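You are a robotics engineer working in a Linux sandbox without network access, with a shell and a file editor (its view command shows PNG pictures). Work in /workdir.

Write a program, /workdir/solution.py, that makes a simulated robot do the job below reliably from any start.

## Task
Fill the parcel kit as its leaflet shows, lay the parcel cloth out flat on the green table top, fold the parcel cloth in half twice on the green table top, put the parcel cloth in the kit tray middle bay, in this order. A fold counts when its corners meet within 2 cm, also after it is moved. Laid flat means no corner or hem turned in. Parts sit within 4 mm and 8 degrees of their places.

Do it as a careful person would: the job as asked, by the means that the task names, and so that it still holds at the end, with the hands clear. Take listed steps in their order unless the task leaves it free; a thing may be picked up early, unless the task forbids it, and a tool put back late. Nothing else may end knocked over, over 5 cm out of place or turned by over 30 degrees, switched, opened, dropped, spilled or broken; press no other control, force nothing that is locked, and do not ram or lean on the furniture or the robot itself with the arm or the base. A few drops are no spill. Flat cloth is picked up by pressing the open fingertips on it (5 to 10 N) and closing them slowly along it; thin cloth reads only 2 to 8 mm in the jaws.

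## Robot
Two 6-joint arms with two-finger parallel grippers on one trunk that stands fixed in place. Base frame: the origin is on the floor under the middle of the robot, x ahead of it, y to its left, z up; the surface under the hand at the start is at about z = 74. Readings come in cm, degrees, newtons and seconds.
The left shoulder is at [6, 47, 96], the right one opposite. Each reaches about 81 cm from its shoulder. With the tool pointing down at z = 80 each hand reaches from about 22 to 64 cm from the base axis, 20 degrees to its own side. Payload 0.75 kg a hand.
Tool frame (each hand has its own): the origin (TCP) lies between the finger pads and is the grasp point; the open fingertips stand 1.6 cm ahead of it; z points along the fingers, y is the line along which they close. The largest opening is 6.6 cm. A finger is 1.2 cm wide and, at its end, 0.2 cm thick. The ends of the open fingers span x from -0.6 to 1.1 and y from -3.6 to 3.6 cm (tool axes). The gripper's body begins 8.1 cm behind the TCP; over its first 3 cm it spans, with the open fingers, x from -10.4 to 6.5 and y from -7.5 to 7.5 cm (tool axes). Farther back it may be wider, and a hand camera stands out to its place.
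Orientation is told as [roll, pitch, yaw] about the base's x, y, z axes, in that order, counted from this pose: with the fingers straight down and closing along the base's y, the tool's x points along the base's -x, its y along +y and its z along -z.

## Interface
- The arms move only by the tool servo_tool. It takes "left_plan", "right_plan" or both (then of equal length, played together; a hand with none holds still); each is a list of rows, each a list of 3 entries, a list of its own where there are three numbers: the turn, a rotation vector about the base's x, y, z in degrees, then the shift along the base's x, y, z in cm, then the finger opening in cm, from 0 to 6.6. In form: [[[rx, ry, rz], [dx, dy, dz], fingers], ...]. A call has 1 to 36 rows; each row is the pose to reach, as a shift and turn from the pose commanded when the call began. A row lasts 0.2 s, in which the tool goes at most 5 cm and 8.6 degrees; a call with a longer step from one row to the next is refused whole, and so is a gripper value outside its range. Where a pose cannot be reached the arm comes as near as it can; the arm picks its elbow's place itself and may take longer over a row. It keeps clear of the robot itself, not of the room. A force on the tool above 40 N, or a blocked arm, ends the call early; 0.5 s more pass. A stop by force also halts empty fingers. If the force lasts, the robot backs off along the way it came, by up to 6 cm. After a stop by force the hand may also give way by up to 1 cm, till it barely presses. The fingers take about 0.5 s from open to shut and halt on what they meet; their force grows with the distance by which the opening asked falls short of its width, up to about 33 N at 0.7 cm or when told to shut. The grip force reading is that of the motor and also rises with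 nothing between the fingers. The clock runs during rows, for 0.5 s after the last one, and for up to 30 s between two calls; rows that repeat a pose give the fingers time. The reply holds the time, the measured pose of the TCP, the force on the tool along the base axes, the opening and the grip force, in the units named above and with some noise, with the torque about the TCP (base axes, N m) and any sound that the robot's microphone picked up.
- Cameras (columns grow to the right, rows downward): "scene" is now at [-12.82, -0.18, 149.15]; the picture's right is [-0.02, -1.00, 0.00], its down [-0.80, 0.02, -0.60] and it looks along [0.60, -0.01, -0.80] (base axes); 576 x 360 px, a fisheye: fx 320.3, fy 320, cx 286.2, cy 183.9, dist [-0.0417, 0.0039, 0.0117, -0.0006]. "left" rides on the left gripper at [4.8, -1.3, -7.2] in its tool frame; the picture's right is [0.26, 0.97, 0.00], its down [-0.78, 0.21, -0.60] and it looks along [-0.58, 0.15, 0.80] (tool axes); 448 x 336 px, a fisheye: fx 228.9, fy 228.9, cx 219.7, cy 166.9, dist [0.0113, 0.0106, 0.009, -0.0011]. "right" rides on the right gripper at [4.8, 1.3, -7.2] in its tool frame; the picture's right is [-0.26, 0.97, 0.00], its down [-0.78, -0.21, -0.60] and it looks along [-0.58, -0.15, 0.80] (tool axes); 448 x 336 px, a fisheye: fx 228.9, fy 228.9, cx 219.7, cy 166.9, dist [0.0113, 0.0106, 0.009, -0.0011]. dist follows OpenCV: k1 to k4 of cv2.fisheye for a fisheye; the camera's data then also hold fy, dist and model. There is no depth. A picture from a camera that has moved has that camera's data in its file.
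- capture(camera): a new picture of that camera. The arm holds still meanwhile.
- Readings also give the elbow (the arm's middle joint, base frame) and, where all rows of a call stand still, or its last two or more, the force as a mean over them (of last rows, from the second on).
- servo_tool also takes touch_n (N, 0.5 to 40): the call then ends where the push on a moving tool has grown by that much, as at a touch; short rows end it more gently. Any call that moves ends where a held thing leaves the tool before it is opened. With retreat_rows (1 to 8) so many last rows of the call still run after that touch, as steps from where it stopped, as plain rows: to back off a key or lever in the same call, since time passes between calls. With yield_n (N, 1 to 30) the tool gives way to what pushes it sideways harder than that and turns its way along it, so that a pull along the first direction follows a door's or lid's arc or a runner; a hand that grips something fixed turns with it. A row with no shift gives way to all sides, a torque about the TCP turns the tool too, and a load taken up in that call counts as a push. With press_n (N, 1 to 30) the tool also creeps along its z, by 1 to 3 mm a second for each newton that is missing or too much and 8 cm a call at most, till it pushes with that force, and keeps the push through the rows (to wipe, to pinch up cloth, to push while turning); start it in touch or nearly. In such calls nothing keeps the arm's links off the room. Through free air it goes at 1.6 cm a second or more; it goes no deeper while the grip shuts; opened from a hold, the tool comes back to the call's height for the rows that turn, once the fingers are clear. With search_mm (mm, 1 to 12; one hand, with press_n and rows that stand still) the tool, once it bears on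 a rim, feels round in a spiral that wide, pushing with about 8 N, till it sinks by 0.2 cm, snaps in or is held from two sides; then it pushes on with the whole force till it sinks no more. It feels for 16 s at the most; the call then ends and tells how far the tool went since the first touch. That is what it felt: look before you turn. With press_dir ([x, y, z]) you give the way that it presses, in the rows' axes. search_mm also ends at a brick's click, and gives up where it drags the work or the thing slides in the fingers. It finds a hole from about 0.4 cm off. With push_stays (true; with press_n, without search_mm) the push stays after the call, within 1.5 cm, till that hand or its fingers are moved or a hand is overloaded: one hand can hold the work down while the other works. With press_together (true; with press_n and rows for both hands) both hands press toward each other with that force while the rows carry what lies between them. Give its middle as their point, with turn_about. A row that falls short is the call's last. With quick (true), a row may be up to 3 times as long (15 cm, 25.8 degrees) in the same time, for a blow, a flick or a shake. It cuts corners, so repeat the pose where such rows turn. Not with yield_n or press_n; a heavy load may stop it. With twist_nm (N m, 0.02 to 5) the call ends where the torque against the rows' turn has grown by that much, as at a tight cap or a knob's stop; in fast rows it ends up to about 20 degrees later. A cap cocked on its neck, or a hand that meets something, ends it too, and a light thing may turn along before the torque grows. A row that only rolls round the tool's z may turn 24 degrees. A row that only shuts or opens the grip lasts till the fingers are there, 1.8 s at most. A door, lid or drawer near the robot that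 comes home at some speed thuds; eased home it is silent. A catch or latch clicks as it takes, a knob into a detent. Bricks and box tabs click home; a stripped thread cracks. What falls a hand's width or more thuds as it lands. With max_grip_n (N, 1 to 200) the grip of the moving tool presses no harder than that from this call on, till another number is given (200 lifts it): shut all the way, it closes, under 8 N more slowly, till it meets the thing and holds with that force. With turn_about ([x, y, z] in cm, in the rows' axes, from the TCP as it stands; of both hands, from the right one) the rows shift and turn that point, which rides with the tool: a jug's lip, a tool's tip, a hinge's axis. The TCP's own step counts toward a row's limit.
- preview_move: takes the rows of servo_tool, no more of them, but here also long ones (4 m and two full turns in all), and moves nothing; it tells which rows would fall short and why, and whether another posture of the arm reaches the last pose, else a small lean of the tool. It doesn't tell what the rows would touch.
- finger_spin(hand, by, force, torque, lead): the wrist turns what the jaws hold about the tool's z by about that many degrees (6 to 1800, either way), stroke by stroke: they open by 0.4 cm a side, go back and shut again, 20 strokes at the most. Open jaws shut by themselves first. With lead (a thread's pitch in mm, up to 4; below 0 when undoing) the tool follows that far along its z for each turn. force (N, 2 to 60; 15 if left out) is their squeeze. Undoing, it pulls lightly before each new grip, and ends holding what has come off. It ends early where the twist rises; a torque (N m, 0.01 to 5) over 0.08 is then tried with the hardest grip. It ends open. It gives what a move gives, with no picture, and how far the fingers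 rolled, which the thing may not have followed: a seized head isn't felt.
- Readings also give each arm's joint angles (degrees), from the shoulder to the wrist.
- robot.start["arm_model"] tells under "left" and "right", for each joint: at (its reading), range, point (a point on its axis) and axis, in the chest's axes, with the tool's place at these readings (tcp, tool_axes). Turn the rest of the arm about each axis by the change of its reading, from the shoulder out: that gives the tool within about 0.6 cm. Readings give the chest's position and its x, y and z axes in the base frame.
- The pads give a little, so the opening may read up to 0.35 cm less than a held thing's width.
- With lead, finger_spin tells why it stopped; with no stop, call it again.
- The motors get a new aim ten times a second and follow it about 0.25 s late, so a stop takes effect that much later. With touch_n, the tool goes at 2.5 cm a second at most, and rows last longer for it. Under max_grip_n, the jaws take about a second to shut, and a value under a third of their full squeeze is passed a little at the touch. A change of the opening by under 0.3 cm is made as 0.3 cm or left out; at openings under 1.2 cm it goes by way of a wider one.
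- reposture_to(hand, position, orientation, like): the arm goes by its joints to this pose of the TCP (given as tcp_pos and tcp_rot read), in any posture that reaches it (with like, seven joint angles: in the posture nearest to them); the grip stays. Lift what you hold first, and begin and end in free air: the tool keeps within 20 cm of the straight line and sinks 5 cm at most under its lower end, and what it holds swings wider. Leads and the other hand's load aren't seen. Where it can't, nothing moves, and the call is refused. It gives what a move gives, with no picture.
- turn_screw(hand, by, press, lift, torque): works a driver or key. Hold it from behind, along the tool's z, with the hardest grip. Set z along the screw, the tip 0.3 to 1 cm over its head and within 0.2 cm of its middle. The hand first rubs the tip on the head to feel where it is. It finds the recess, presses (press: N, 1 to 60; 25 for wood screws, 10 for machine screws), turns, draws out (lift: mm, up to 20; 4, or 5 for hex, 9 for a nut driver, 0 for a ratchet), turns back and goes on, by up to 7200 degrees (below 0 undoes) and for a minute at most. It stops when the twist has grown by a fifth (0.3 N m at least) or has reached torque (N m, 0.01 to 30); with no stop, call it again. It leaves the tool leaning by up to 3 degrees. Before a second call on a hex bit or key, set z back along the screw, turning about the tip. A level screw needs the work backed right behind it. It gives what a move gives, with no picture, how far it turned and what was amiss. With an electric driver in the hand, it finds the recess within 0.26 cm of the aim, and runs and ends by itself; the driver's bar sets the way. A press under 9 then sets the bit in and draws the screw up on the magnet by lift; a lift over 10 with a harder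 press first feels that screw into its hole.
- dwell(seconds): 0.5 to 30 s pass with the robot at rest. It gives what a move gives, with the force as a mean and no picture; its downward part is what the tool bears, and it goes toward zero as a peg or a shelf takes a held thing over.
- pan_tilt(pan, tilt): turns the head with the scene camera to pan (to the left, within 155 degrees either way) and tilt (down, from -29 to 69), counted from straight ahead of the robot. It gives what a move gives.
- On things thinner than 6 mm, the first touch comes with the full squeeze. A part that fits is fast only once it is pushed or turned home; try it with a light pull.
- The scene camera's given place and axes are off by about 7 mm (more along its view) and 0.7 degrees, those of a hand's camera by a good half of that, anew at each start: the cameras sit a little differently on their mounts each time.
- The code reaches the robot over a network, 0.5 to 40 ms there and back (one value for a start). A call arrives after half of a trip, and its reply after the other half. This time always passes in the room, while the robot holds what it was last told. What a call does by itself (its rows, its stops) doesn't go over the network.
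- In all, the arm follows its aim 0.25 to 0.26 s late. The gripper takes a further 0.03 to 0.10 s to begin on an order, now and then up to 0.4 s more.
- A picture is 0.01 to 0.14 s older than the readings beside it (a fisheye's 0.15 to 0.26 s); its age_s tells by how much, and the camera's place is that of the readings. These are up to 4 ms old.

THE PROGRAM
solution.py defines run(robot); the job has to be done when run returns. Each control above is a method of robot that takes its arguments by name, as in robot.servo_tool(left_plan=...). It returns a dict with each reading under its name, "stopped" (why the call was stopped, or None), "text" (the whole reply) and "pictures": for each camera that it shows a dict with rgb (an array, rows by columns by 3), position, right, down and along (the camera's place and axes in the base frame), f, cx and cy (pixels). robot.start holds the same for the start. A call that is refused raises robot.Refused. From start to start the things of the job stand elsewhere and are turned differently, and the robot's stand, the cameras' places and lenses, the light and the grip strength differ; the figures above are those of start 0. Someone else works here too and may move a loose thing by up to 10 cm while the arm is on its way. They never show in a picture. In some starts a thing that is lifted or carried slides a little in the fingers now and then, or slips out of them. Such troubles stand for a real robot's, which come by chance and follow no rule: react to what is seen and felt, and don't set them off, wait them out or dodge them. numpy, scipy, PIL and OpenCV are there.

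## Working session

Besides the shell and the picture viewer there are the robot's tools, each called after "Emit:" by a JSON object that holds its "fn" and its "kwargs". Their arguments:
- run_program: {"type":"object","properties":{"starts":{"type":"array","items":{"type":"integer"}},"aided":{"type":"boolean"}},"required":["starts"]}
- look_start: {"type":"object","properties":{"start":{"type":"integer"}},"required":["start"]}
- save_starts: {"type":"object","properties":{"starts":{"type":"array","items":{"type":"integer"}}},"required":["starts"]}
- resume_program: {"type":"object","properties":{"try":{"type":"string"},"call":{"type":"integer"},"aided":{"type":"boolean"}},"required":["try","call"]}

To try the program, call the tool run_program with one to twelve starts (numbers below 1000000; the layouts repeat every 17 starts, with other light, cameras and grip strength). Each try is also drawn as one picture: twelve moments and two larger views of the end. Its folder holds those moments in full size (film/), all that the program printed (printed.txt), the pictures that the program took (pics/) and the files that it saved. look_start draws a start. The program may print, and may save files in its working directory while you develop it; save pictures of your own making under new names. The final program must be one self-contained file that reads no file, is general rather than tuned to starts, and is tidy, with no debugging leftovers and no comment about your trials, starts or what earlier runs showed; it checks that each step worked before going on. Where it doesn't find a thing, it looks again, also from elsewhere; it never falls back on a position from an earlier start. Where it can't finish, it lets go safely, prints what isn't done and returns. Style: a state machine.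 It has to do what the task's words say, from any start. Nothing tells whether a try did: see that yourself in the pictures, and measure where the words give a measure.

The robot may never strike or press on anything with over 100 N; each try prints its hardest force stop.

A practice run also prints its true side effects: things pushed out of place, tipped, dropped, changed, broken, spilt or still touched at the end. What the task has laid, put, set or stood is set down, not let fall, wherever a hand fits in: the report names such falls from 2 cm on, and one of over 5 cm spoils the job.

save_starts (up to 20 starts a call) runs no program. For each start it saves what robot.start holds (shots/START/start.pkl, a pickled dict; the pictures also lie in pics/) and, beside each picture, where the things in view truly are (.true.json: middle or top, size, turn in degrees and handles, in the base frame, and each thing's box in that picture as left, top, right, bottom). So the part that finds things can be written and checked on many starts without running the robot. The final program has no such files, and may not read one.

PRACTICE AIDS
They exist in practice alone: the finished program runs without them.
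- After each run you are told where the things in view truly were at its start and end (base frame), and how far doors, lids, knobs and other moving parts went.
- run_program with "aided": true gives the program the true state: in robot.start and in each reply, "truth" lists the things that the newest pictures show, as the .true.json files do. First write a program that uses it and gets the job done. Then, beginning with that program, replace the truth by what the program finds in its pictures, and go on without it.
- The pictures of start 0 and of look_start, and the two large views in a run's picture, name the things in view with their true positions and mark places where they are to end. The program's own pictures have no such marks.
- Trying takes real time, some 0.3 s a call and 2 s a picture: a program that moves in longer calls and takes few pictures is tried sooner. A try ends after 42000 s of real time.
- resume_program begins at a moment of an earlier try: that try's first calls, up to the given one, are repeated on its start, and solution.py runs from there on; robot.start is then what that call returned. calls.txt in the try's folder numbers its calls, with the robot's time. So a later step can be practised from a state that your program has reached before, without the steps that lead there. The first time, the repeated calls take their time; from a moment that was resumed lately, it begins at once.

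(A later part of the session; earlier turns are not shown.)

```bash
cd /workdir && wc -l src/*.py dev/*.py | tail -70
```

```text
   324 src/a_base.py
   559 src/b_vision.py
    58 src/c_calib.py
   292 src/d_rig.py
   275 src/e_find.py
   122 src/e_outline.py
   498 src/f_kit.py
   200 src/g_cloth.py
   406 src/h_cloth.py
   151 src/z_job.py
    18 dev/a1.py
     8 dev/build.py
    27 dev/cal1.py
    32 dev/cal2.py
     6 dev/cal2g.py
    34 dev/cal3.py
    32 dev/cal4.py
    27 dev/cam.py
    30 dev/carve.py
    24 dev/ck.py
    31 dev/col.py
    33 dev/cv.py
    31 dev/d1.py
   110 dev/dbg.py
   101 dev/e1.py
   154 dev/e2.py
   160 dev/e3.py
   226 dev/e4.py
    40 dev/e5.py
    52 dev/fake.py
    90 dev/fit0.py
    24 dev/kin.py
  2885 dev/lib.py
     6 dev/m.py
    20 dev/t1.py
     6 dev/t10.py
    47 dev/t11.py
     9 dev/t12.py
    14 dev/t13.py
    12 dev/t14.py
    12 dev/t15.py
    12 dev/t16.py
    11 dev/t17.py
    11 dev/t18.py
    24 dev/t19.py
    10 dev/t2.py
    22 dev/t20.py
    23 dev/t21.py
    28 dev/t22.py
    27 dev/t23.py
    40 dev/t3.py
    19 dev/t4.py
    21 dev/t5.py
    15 dev/t6.py
    13 dev/t7.py
    32 dev/t8.py
    19 dev/t9.py
  7513 total
```

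```bash
cd /workdir && cat src/g_cloth.py src/h_cloth.py
```

```text
# ---------------------------------------------------------------- handling cloth

LEANS = np.array([np.zeros(3)] + [angle * axis for angle in (12, 24, 36, 48) for axis in ring(12)])


def trailing(end, away, length, drag, slack=0.0):
    """Stops that lay hanging cloth down so that it trails from end in the direction away.

    Its tail is first dragged a little; the slack is piled up halfway along.
    """
    shares, piled = np.array([[1.0, 1.0, 0.75, 0.5, 0.5, 0.25, 0.1, 0.0], [1, 1, 1, 1, 0, 0, 0, 0]])[..., None]
    length -= slack
    stops = (end + ((length + drag) * shares - 0.09 * length * np.sin(np.pi * shares)) * away
             + (length * shares + slack * piled) * Z)
    stops[0] += 2.5 * Z
    return stops


def upright_yaw(T):
    return heading(swing(T[:3, 2], -Z) @ T[:3, 1]) - 90


class Grab:
    """Where a hand pinches cloth, the heading along which it closes, and the stops it is carried through.

    A stop is a place for the fingertips; spins are the hand's turns about the vertical there.
    """

    def __init__(self, point, closing, opening, stops=(), spins=0.0, slack=0):
        self.point, self.closing, self.opening, self.slack = on_table(point), closing, opening, slack
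        self.stops, self.spins = stops, spins * np.ones(len(stops))


class Hands:
    """Pinches cloth with one hand or both, and carries it."""

    def __init__(self, rig, cloth):
        self.rig, self.cloth = rig, cloth

    @property
    def holding(self):
        return [arm for arm in self.rig.arms if arm.grip == 0 and not arm.load and arm.width > 0.07]

    # ------------------------------------------------------------ planning

    def stances(self, arm, point, yaw):
        """Poses and costs for holding the fingertips at a point."""
        R = np.array([rot(lean) for lean in LEANS]) @ tool(yaw)
        poses = pose(point - R @ PAD, R)
        return poses, (norm(LEANS) / 30) ** 2 + self.rig.effort(arm, poses, poses, 1.5, [self.cloth])

    def pinches(self, arm, grab):
        """For each yaw at which the hand can pinch: that yaw, and the poses and costs."""
        pitches = np.arange(-48, 49, 4)
        for flip, off in mesh((-90, 90), np.arange(-grab.slack, grab.slack + 1, 15)):
            yaw = grab.closing + flip + off
            R = tool(yaw, pitches)
            poses = pose(grab.point - R @ PAD, R)
            poses[:, 2, 3] += TABLE - lowest_tip(poses)
            costs = (pitches / 28) ** 2 + (off / 25) ** 2 + self.rig.effort(
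                arm, poses, shifted(poses, 5 * Z), grab.opening, [self.cloth])
            if np.isfinite(costs).any():
                yield yaw, poses, costs

    def ease(self, arm, grab):
        return min((costs.min() for _, _, costs in self.pinches(arm, grab)), default=np.inf)

    def courses(self, arm, grab):
        """For each yaw at which the hand can pinch: the poses and costs at the pinch and at each stop."""
        for yaw, poses, costs in self.pinches(arm, grab):
            course = [(poses, costs)]
            for stop, spin in zip(grab.stops, grab.spins):
                if np.isfinite(course[-1][1]).any():
                    course.append(self.stances(arm, stop, yaw + spin))
            if np.isfinite(course[-1][1]).any():
                yield course

    def together(self, choices, before, opening=1.5):
        """The cheapest cost and poses, one of each hand's choices, that keep the hands apart."""
        ranked = []
        for arm, (poses, costs) in choices.items():
            if before:
                jumps = np.abs(arm.ik(poses)[0] - arm.ik(before[arm])[0]).max(1)
                costs = np.where(jumps < 150, costs + norm(poses[:, :3, 2] - before[arm][:3, 2]), np.inf)
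            best = np.argsort(costs)[:min(20, np.isfinite(costs).sum())]
            centres, radii = arm.balls(poses[best], opening)
            ranked.append([(costs[k], poses[k], (own, radii)) for k, own in zip(best, centres)])
        for entries in sorted(itertools.product(*ranked), key=lambda entries: sum(e[0] for e in entries)):
            if len(entries) == 1 or apart(entries[0][2], entries[1][2]) > 2.0:
                return sum(e[0] for e in entries), {arm: e[1] for arm, e in zip(choices, entries)}
        return np.inf, None

    def plan(self, grabs):
        """The cost, and the hands' poses at the pinch and at each stop."""
        def least(courses):
            return sum(costs.min() * (0.2 if k else 1) for course in courses for k, (_, costs) in enumerate(course))

        best = (np.inf, None)
        options = itertools.product(*(list(self.courses(arm, grab)) for arm, grab in grabs.items()))
        for courses in sorted(options, key=least)[:25]:
            total, plan = 0, []
            for choices in zip(*courses):
                if max(total, least(courses)) < best[0]:
                    cost, poses = self.together(dict(zip(grabs, choices)), plan and plan[-1],
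                                                1.5 if plan else max(g.opening for g in grabs.values()))
                    total += cost * (0.2 if plan else 1)
                    plan.append(poses)
            if len(plan) == len(courses[0]) and total < best[0]:
                best = (total, plan)
        return best

    def onward(self, stops, spins=0.0):
        """The poses that take the hands on from where they are through these stops."""
        plan = [{arm: arm.tcp for arm in stops}]
        for spin, *points in zip(spins * np.ones(len(next(iter(stops.values())))), *stops.values()):
            choices = {arm: self.stances(arm, point, upright_yaw(arm.tcp) + spin) for arm, point in zip(stops, points)}
            plan.append(self.together(choices, plan[-1])[1])
            if not plan[-1]:
                raise Retry("the hands cannot carry the cloth that way")
        return plan[1:]

    # ------------------------------------------------------------ moving

    def hover(self, grabs, poses):
        for arm, grab in grabs.items():
            arm.grip = grab.opening
        above = {arm: shifted(T, 5 * Z) for arm, T in poses.items()}
        goals = {arm: arm.park for arm in self.rig.arms if norm(pos(arm.tcp) - pos(arm.park)) > 3} | above
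        crowded = len(above) == 2 and apart(*(arm.balls(T, OPEN) for arm, T in above.items())) < 7
        if crowded:
            middle = np.mean([pos(T) for T in above.values()], 0)
            goals = {arm: shifted(T, 1.5 * unit(pos(T) - middle) + 5 * unit(arm.shoulder - pos(T)) + 3 * Z)
                     for arm, T in above.items()}
        self.rig.go_all(goals)
        if crowded:
            self.rig.glide({arm: [T] for arm, T in above.items()})

    def press(self, poses, force):
        """Presses the fingertips down at these poses."""
        def push(poses):
            self.rig.must({arm: np.array([arm.pressing(arm.ik(T)[0], share * force) for share in (0, 0.4, 0.8, 1)])
                           for arm, T in poses.items()}, free=False)

        push(poses)
        low = {arm: shifted(T, (arm.tcp[2, 3] - T[2, 3]) * Z) for arm, T in poses.items() if arm.tcp[2, 3] < T[2, 3] - 0.2}
        if low:
            push(low)
        log('pressed', [(pos(a.tcp) - pos(T), a.force, a.tcp[2, 1] * 57) for a, T in poses.items()])  # DBG

    def pinch(self, poses, force=8):
        """Presses the open fingers on the cloth and gathers a pleat between them."""
        self.rig.glide({arm: [shifted(T, 1.0 * Z)] for arm, T in poses.items()})
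        self.rig.glide({arm: [shifted(T, 0.3 * Z)] for arm, T in poses.items()}, 0.6, free=False)
        self.press(poses, force)
        self.rig.fingers({arm: 0 for arm in poses}, step=0.55)
        log('shut', [(pos(a.tcp) - pos(T), a.force, a.width) for a, T in poses.items()])  # DBG

    def lift(self, arms, height):
        """Raises the fingertips to this height, whether or not the pleats stay in them."""
        for _ in range(2):
            paths = {arm: self.rig.way(arm, [shifted(arm.tcp, (TABLE + height - lowest_tip(arm.tcp)) * Z)], 0.9)
                     for arm in arms}
            if not self.rig.follow(paths, free=False):
                break
        log('lifted', [a.width for a in arms])  # DBG

    def take(self, poses, opening, least=0.07):
        """Pinches until each hand holds cloth of at least this thickness."""
        for attempt in range(3):
            self.pinch(poses, 8 + 2 * attempt)
            self.lift(poses, 1.8)
            poses = {arm: T for arm, T in poses.items() if arm.width < (least if attempt < 2 else 0.07)}
            if not poses:
                return
            self.rig.fingers({arm: opening + 0.6 * (attempt + 1) for arm in poses})
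        raise Retry("a pinch caught no cloth")

    def carry(self, plan, step=2.0):
        self.rig.glide({arm: [poses[arm] for poses in plan] for arm in plan[0]}, step, free=False)
        if len(self.holding) < len(plan[0]):
            raise Retry("the cloth has left the fingers")

    def stretch(self, poses):
        """Draws the hands apart along y until the cloth holds them back; tells how far apart they are then."""
        left, right = self.rig.arms
        for _ in range(22):
            poses = {left: shifted(poses[left], 0.8 * Y), right: shifted(poses[right], -0.8 * Y)}
            self.carry([poses], 1.0)
            lag = (poses[left] - poses[right] - left.tcp + right.tcp)[1, 3]
            if lag > 0.6:
                break
        return norm(apply(left.tcp, PAD) - apply(right.tcp, PAD))

    def release(self, arms, opening, floor=None):
        """Lets go; on a floor, the opening fingers press on it and smooth their pleats out."""
        if floor:
            self.press({arm: shifted(arm.tcp, (floor - lowest_tip(arm.tcp)) * Z) for arm in arms}, 6)
        self.rig.fingers({arm: opening for arm in arms}, step=0.9)
        self.rig.glide({arm: [shifted(arm.tcp, 2 * Z), shifted(arm.tcp, 9 * Z)] for arm in arms}, 1.8)

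# ---------------------------------------------------------------- laying out, folding and stowing the cloth

class Cloth:
    """Spreads the cloth by its corners, folds it by lifting it at the crease, and lays it in the tray."""

    SIZES = ((LONG, SHORT), (SHORT, LONG / 2), (LONG / 2, SHORT / 2))
    DUTIES = ("the cloth is not laid flat", "its first fold is not made", "its second fold is not made",
              "it is not in the middle bay")
    LAYER = 0.65

    def __init__(self, rig, finder):
        self.rig, self.finder = rig, finder
        self.hands = Hands(rig, finder.cloth)
        self.outline = self.scene = self.before = self.expected = None
        self.lengthwise = self.tail = None
        self.openings = []
        self.rounds = self.stage = 0

    @property
    def board(self):
        """Where the leaflet begins, behind the place for the cloth."""
        return apply(self.finder.leaflet.T, [[0, -LEAFLET.WIDTH / 2, 0], [0, 8, 0]])[:, 0].min()

    # ------------------------------------------------------------ looking

    def picture(self, arm=None):
        view = self.rig.picture(arm)
        for thing in (self.finder.leaflet, self.finder.tray):
            for piece in thing.shape.pieces():
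                view.hide(apply(thing.T, piece), 2)
        dbg.view(self, view)  # DBG
        return view

    def seen(self, *views):
        return Outline(views, self.finder.front)

    def look(self):
        """Looks at the cloth from both sides, and again wherever its border was hidden."""
        rig, finder = self.rig, self.finder
        points, self.expected = self.expected, None
        for arm in rig.arms:
            arm.grip = OPEN
        if points is None:
            rig.park(*rig.arms)
            finder.overview()
            points = self.seen(self.picture()).rim[::10]
        middle, views = points.mean(0), []
        wanted = {arm: points[np.sign(arm.shoulder[1]) * (points - middle)[:, 1] > -3] for arm in rig.arms}
        for distance in (36, 30, 38):
            goals = {arm: rig.viewpoint(arm, on_table((own.min(0) + own.max(0)) / 2), distance,
                                        pitches=(-15, -30, -45, 0), points=on_table(own)) for arm, own in wanted.items()}
            goals = {arm: T for arm, T in goals.items() if T is not None}
            crowded = len(goals) == 2 and apart(*(arm.balls(T, OPEN) for arm, T in goals.items())) < 4
            for group in [{arm: T} for arm, T in goals.items()] if crowded else [goals]:
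                rig.go_all(({rig.other(arm): rig.other(arm).park for arm in group} if crowded else {}) | group)
                views += [self.picture(arm) for arm in group]
            self.scene = self.picture()
            self.outline = self.seen(self.scene, *views)
            hidden = self.outline.rim[~self.outline.sure]
            if len(hidden) < 12:
                break
            hidden = hidden[norm(hidden - hidden[len(hidden) // 2]) < 15]
            wanted = {min(rig.arms, key=lambda arm: norm(arm.shoulder[:2] - hidden.mean(0))): hidden}
        finder.cloth.shape, finder.cloth.T = Heap(self.outline.chart, self.outline.mask), np.eye(4)
        dbg.outline(self, [self.scene] + views)  # DBG

    def approach(self, grabs, poses):
        """Brings the hands over their pinches, and makes sure that the cloth still lies as it did."""
        self.hands.hover(grabs, poses)
        now = self.seen(*map(self.picture, grabs))
        inner = cv2.erode(np.uint8(self.outline.mask), np.ones((7, 7))) > 0
        gone = (inner & (now.seen > 0) & (now.values < 0.2)).sum() * Outline.STEP ** 2
        log('gone', gone)  # DBG
        if gone > 15:
            raise Retry("the cloth has been moved")

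    def inspect(self):
        """Tells the step that the cloth is ready for."""
        self.look()
        folds = len(self.openings)
        fault = self.outline.fault(self.SIZES[folds], *((1.0, 1.2), (2.2, 3.5), (2.8, 3.5))[folds], folds == 0)
        if fault:
            print(f"the cloth is not {'folded well' if folds else 'flat'} yet: {fault}")
            self.openings = []
        self.stage = 0 if fault else folds + 1
        return "spread" if fault else "fold" if folds < 2 else "stow"

    # ------------------------------------------------------------ spreading

    def pairs(self):
        """Pairs of corners, the most promising first."""
        found = []
        for a, b in itertools.combinations(self.outline.corners()[:7], 2):
            line = b.point - a.point
            value = (0.12 + a.score) * (0.12 + b.score)
            if max(abs(wrap(a.inward - heading(line))), abs(wrap(b.inward - heading(-line)))) < 25:
                value *= 0.35
            if self.lengthwise is not None and abs(wrap(heading(line) - self.lengthwise, 180)) < 20:
                value *= 3
            if self.tail is not None:
                value *= 1.25 ** sum((c.point - self.outline.middle) @ self.tail > 4 for c in (a, b))
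            if norm(line) > 17:
                found.append((value, a, b))
        return sorted(found, key=lambda entry: -entry[0])
< truncated lines 305-356 >
...2, LONG - 1)

    def spread(self):
        """Lifts two corners, stretches the cloth between them and lays it down trailing."""
        rig, hands = self.rig, self.hands
        self.rounds += 1
        choice = self.choose()
        if not choice or self.rounds % 6 == 0:
            return "fetch"
        grabs, plan, sense = choice
        self.approach(grabs, plan[0])
        hands.take(plan[0], 4.2)
        self.finder.cloth.T = None
        hands.carry(plan[1:-1], 2.5)
        span = hands.stretch(plan[-2])
        long_side = 32.5 < span < 40
        sides = dict(zip(rig.arms, (span / 2 * Y, -span / 2 * Y)))
        if long_side:
            near = np.clip(self.board - SHORT - 4.4, self.finder.front + 1.3, max(22, self.finder.front + 1.3))
            far, length, slack, y = near + SHORT, SHORT - 2.3, 0.0, 2
        else:
            near, far, length, y = 24.0, min(self.board - 3.5, 48.5), 23.0, 1
            if span < 40:
                hands.carry(hands.onward({arm: [on_table((35, y), 44) + side] for arm, side in sides.items()}), 2.5)
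                length = self.hang([apply(arm.tcp, PAD) for arm in rig.arms])
            slack = max(0, length + 2.3 - (far - near))
        end = on_table((near + 2.3 if sense > 0 else far - 2.3, y), 0.7)
        way = trailing(end, sense * X, length, 3.0 if sense > 0 else np.clip(near - 18.8, 1, 3), slack)
        log('lay', span, sense, near, far, length, slack)  # DBG
        hands.carry(hands.onward({arm: way + side for arm, side in sides.items()}))
        hands.release(rig.arms, 5.0, TABLE + 0.05)
        self.tail = sense * X
        self.lengthwise = 90 if long_side else 0 if length > 35 and span > 22 else None
        self.expect(on_table(((near + far) / 2, y)), X * (far - near), Y * max(span + 4.5, 34))
        return "inspect"

    def expect(self, middle, one, other):
        """Notes a rectangle as the place where the cloth should now be."""
        shares = mesh(*[np.linspace(-0.54, 0.54, 7)] * 2)
        points = (middle + shares[np.abs(shares).max(1) > 0.5] @ (one, other))[:, :2]
        self.expected = np.maximum(points, (self.finder.front + 0.8, -np.inf))

    def fetch(self):
        """Brings the cloth within reach of both hands, or shakes it up, by taking it with one."""
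        rig, hands, options = self.rig, self.hands, []
        middle, shake = self.outline.middle, self.rounds % 6 == 0
        for corner, arm in itertools.product(self.outline.corners()[:7], rig.arms):
            grab = self.corner_grab(corner)
            lead = unit(on_table((36, 3)) - middle)
            end = on_table((36, 3), 1) + 9 * lead
            grab.stops = [grab.point + 6 * Z, *([on_table((33, 3 - 8 * arm.sign), 44)] * shake), end + 6 * Z, end]
            grab.spins = np.zeros(len(grab.stops))
            options.append((hands.ease(arm, grab) / 3 - 3 * unit(corner.point - middle) @ lead - corner.score, arm, grab))
        for _, arm, grab in sorted(options, key=lambda entry: entry[0])[:6]:
            plan = hands.plan({arm: grab})[1]
            if plan:
                log('fetch', arm.name, grab.point, grab.stops[-1])  # DBG
                self.approach({arm: grab}, plan[0])
                hands.take(plan[0], 4.2)
                self.finder.cloth.T = self.lengthwise = self.tail = None
                hands.carry(plan[1:], 2.5)
                hands.release([arm], 4.0)
                return "inspect"
        raise Retry("no hand reaches the cloth")

    def put_down(self):
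        """After a mishap: lowers what the hands still hold onto the middle of the table, and frees them."""
        rig, hands = self.rig, self.hands
        arms, self.expected = hands.holding, None
        for arm in rig.arms:
            if arm not in arms:
                rig.fingers({arm: max(arm.width, 3.0)})
                rig.rise(arm)
        if len(arms) == 1:
            rig.park(rig.other(arms[0]))
        tips = {arm: apply(arm.tcp, PAD) for arm in arms}
        if any(tip[2] > TABLE + 4 for tip in tips.values()):
            middle, height = np.mean(list(tips.values()), 0), max(tip[2] for tip in tips.values()) - TABLE
            way = [on_table((44, 2), height), on_table((38, 2), height / 2), on_table((29, 2), 1)]
            if TRAY.beside(self.finder.tray.T, middle) < 5:
                way = [on_table(middle, 36), on_table((40, 2), 36)] + way[1:]
            hands.carry(hands.onward({arm: np.array(way) + (tip - middle) * (1, 1, 0) for arm, tip in tips.items()}))
            self.lengthwise = self.tail = None
        if arms:
            hands.release(arms, 3.5)

    # ------------------------------------------------------------ folding

    def fold_ways(self, crease, half):
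        """Ways to fold: which hand takes which end of the crease, and where the cloth is laid and trails to."""
        left, right = self.rig.arms
        near = max(self.finder.front + 2, 23.5)
        depth = norm(crease[0] - crease[1]) / 2 + 2.5
        x = np.clip(self.board - 4 - depth, self.finder.front + 1.5 + depth, max(34, self.finder.front + 1.5 + depth))
        lays = [((near, 3), X), ((x, half / 2 + 1), -Y), ((x, 1 - half / 2 + 4), Y), ((near + half, 3), -X)]
        for place, away in lays if not self.openings else lays[1:3] + lays[::3]:
            for ends in (crease, crease[::-1]):
                line = ends[0] - ends[1]
                swivel = wrap((90 if away[0] else 0 if line[0] > 0 else 180) - heading(line))
                if unit(line)[1] > -0.45:
                    yield dict(zip((left, right), ends)), swivel, on_table(place, 0.7), away

    @staticmethod
    def fold_stops(ends, swivel, place, away, half, gathered):
        """The stops and spins that lift the cloth by these points of its crease and lay it down trailing."""
        middle, stops = np.mean(list(ends.values()), 0), {}
        shares = np.array([0, 0, 0.33, 0.66])
        for arm, point in ends.items():
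            length = half - gathered[arm]
            way = trailing(place + (gathered[arm] - 0.4) * away, away, length, 2.5)
            centres = middle + shares[:, None] * (way[0] - middle)
            centres[:, 2] = TABLE + np.array([0.5 * length] + [length + 3.2] * 3)
            stops[arm] = np.vstack([centres + turn(2, shares * swivel) @ (point - middle),
                                    way + turn(2, swivel) @ (point - middle)])
        return stops, swivel * np.r_[shares, np.ones(len(way))]

    def drift(self, edges, points, across, gathered):
        """At these points of the crease: how far the middle between the free edges has moved, and each edge inward."""
        now, shares, moves = self.seen(self.picture()), np.linspace(0.03, 0.97, 48), []
        for a, b in edges:
            out = np.sign((a - self.outline.middle) @ across)
            sense = np.sign(np.cross(b - a, Z) @ across) * out
            a, b, own = (a, b, shares) if sense > 0 else (b, a, 1 - shares)
            inset = gathered * out * across
            moves.append(out * (now.border(a - inset, b - inset, own, 2.8) - gathered - self.before.border(a, b, own, 1.5)))
        a, b = np.mean(edges, 0)
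        at = (np.array(points) - a) @ (b - a) / norm(b - a) ** 2
        ends = [straight(shares, values) for values in ((moves[0] + moves[1]) / 2, np.abs(moves[0] - moves[1]) / 2)]
        log('drift', [m[1::4].round(1).tolist() for m in moves], ends)  # DBG
        return [np.nan_to_num(np.interp(at, (0, 1), pair), nan=usual) for pair, usual in zip(ends, (0, gathered))]

    def fold(self):
        """Pinches the middles of the long sides, so that the halves hang face to face, and lays them down."""
        rig, hands = self.rig, self.hands
        quad, layers = self.outline.quad(), len(self.openings) + 1
        quad = quad if norm(quad[0] - quad[1]) > norm(quad[1] - quad[2]) else np.roll(quad, 1, 0)
        middle, edges = quad.mean(0), np.array([quad[[0, 3]], quad[[1, 2]]])
        length, width = edges[1].mean(0) - edges[0].mean(0), (edges[:, 1] - edges[:, 0]).mean(0)
        along = unit(2 * unit(np.cross(Z, length)) + unit(width))
        half, opening = norm(length) / 2, 5.5
        self.before = self.seen(self.scene)
        best = (np.inf,)
        for inset in (2.0 + 0.3 * layers, 3.6):
            crease = middle + np.outer((1, -1), (norm(width) / 2 - inset) * along)
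            for ends, swivel, place, away in self.fold_ways(crease, half):
                if best[0] > 6:
                    top = np.cross(along, Z) * np.sign(turn(2, swivel) @ np.cross(along, Z) @ away)
                    ends = {arm: point + self.LAYER * layers / 2 * top for arm, point in ends.items()}
                    stops, spins = self.fold_stops(ends, swivel, place, away, half, dict.fromkeys(ends, opening / 2))
                    grabs = {arm: Grab(point, heading(top), opening, stops[arm], spins) for arm, point in ends.items()}
                    cost, plan = hands.plan(grabs)
                    cost += dbg.V.get('D', 0) * (not self.openings) * abs(away[1])  # DBG
                    log('fold way', inset, swivel, place[:2], away[:2], ends[rig.left][:2], cost)  # DBG
                    best = min(best, (cost, plan, grabs, ends, swivel, place, away, top), key=lambda entry: entry[0])
        if len(best) == 1:
            raise Retry("the hands cannot reach the crease")
        _, plan, grabs, ends, swivel, place, away, top = best
        log('fold plan', [list(p.values()) for p in (plan[0], plan[-1])])  # DBG
        self.approach(grabs, plan[0])
        gathered = self.grip_crease(plan[0], ends, edges, top, opening, layers)
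        self.finder.cloth.T = None
        held = {arm: on_table(apply(arm.tcp, PAD)) for arm in ends}
        hands.carry(hands.onward(*self.fold_stops(held, swivel, place, away, half, gathered)))
        dbg.shots(self, 'laid')  # DBG
        hands.release(rig.arms, 2.0)
        self.openings = [turn(2, swivel) @ old for old in self.openings] + [away]
        self.expect(place + half / 2 * away, half * away, turn(2, swivel) @ width)
        return "inspect"

    def grip_crease(self, poses, ends, edges, across, opening, layers):
        """Pinches until both hands hold all layers midway between the free edges; tells what each has gathered."""
        rig, hands, arms = self.rig, self.hands, list(ends)
        due, gathered = arms, np.zeros(2)
        for attempt in range(5):
            hands.pinch({arm: poses[arm] for arm in due}, 9)
            shifts, gathered = self.drift(edges, list(ends.values()), across, gathered.mean() + len(due) * opening / 4)
            misses = {arm: (apply(arm.tcp, PAD) - ends[arm]) @ across - shift for arm, shift in zip(arms, shifts)}
            log('crease', attempt, list(misses.values()), gathered, dbg.crease(self, across))  # DBG
            dbg.shots(self, 'pinched')  # DBG
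            due = [arm for arm in arms if abs(misses[arm]) > 0.22 + 0.1 * attempt and gathered.max() < 6]
            if not due:
                hands.lift(arms, 1.6)
                due = [arm for arm in arms if arm.width < (0.29 if layers > 1 and attempt < 3 else 0.07)]
                if not due:
                    return dict(zip(arms, gathered))
            opening = 3.8
            hands.lift(due, 0.7)
            rig.fingers({arm: opening for arm in due}, step=1.2)
            shifts, gathered = self.drift(edges, list(ends.values()), across, gathered.mean())
            for arm, shift in zip(arms, shifts):
                poses[arm] = shifted(poses[arm], ((ends[arm] - apply(poses[arm], PAD)) @ across + shift) * across)
        raise Retry("the crease does not stay in the fingers")

    # ------------------------------------------------------------ stowing

    def stow(self):
        """Takes the packet next to its four corners, which keeps them together, and trails it into the middle bay."""
        rig, hands, finder, arm = self.rig, self.hands, self.finder, self.rig.right
        quad = self.outline.quad()
        finder.follow(finder.tray, rig.picture())
        k = (quad @ sum(self.openings)).argmax()
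        corner, middle = quad[k], quad.mean(0)
        length, width = sorted((quad[k - 1] - corner, quad[k - 3] - corner), key=lambda side: side @ self.openings[0])
        opening, inset, offset, skew = dbg.V.get('stow', (5.5, 2.4, 4.6, 0))  # DBG
        point = corner + inset * unit(length) + offset * unit(width)
        hang = norm(length) - inset + 1

        def stops(sense):
            T = finder.tray.T
            swivel = wrap(heading(sense * T[:, 0]) - heading(length))
            end = apply(T, (TRAY.FLOOR + 1.0) * Z) + turn(2, swivel) @ (point - middle)
            way = trailing(end, turn(2, swivel) @ unit(unit(length) + dbg.V.get('slant', 0.2) * unit(width)), hang, 1.0)
            up = on_table(point + 0.4 * length, hang + 5)
            high = [on_table(p, hang + 15) for p in (up, (up + way[0]) / 2, way[0])]
            return np.array([on_table(point + unit(length), 5), up, *high, *way]), swivel * np.r_[0, 0, 0.2, 0.6, [1] * 9]

        grabs = {sense: Grab(point, heading(unit(width) - skew * unit(length)), opening, *stops(sense)) for sense in (1, -1)}
        plans = {sense: hands.plan({arm: grab}) for sense, grab in grabs.items()}
        sense = min(plans, key=lambda s: plans[s][0] + np.abs(grabs[s].spins[-1]) / 180)
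        plan = plans[sense][1]
        log('stow', point, corner, [(s, p[0]) for s, p in plans.items()], plan and [plan[0][arm], plan[-1][arm]])  # DBG
        if not plan:
            raise Retry("the right hand cannot take the packet to the tray")
        self.approach({arm: grabs[sense]}, plan[0])
        hands.take(plan[0], opening, 0.5)
        dbg.shots(self, 'taken')  # DBG
        finder.cloth.T = None
        hands.carry(plan[1:6])
        dbg.shots(self, 'hanging')  # DBG
        hands.carry(plan[6:])
        dbg.shots(self, 'lying')  # DBG
        hands.release([arm], *dbg.V.get('release', (opening, TABLE + 0.7)))
        return "check"

    def check(self):
        """Looks whether the packet lies in the middle bay, inside its walls."""
        rig, tray = self.rig, self.finder.tray
        floor = apply(tray.T, mesh(np.linspace(-7, 7, 15), np.linspace(-5, 5, 11), [TRAY.FLOOR + 1]))
        walls = apply(tray.T, TRAY.lines[np.abs(TRAY.lines[:, 1]) < 10, :3])
        goal = rig.viewpoint(rig.right, pos(tray.T), 28, pitches=(-30, -15, -45, 0), points=walls)
        if goal is not None:
            rig.go(rig.right, goal)
        view = rig.picture(rig.right)
        filled, covered = ((sample(view.share("cloth", "white", "tinted"), view.pixel(points)) > 0.5)[view.sees(points)]
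                           for points in (floor, walls))
        log('check', filled.sum(), len(filled), covered.sum(), len(covered)); dbg.view(self, view, 'check'); dbg.status('stowed')  # DBG
        if filled.sum() < 0.4 * len(filled) + 1:
            raise Retry("the packet is not in the middle bay")
        self.stage = len(self.DUTIES)
        return "finish"
```

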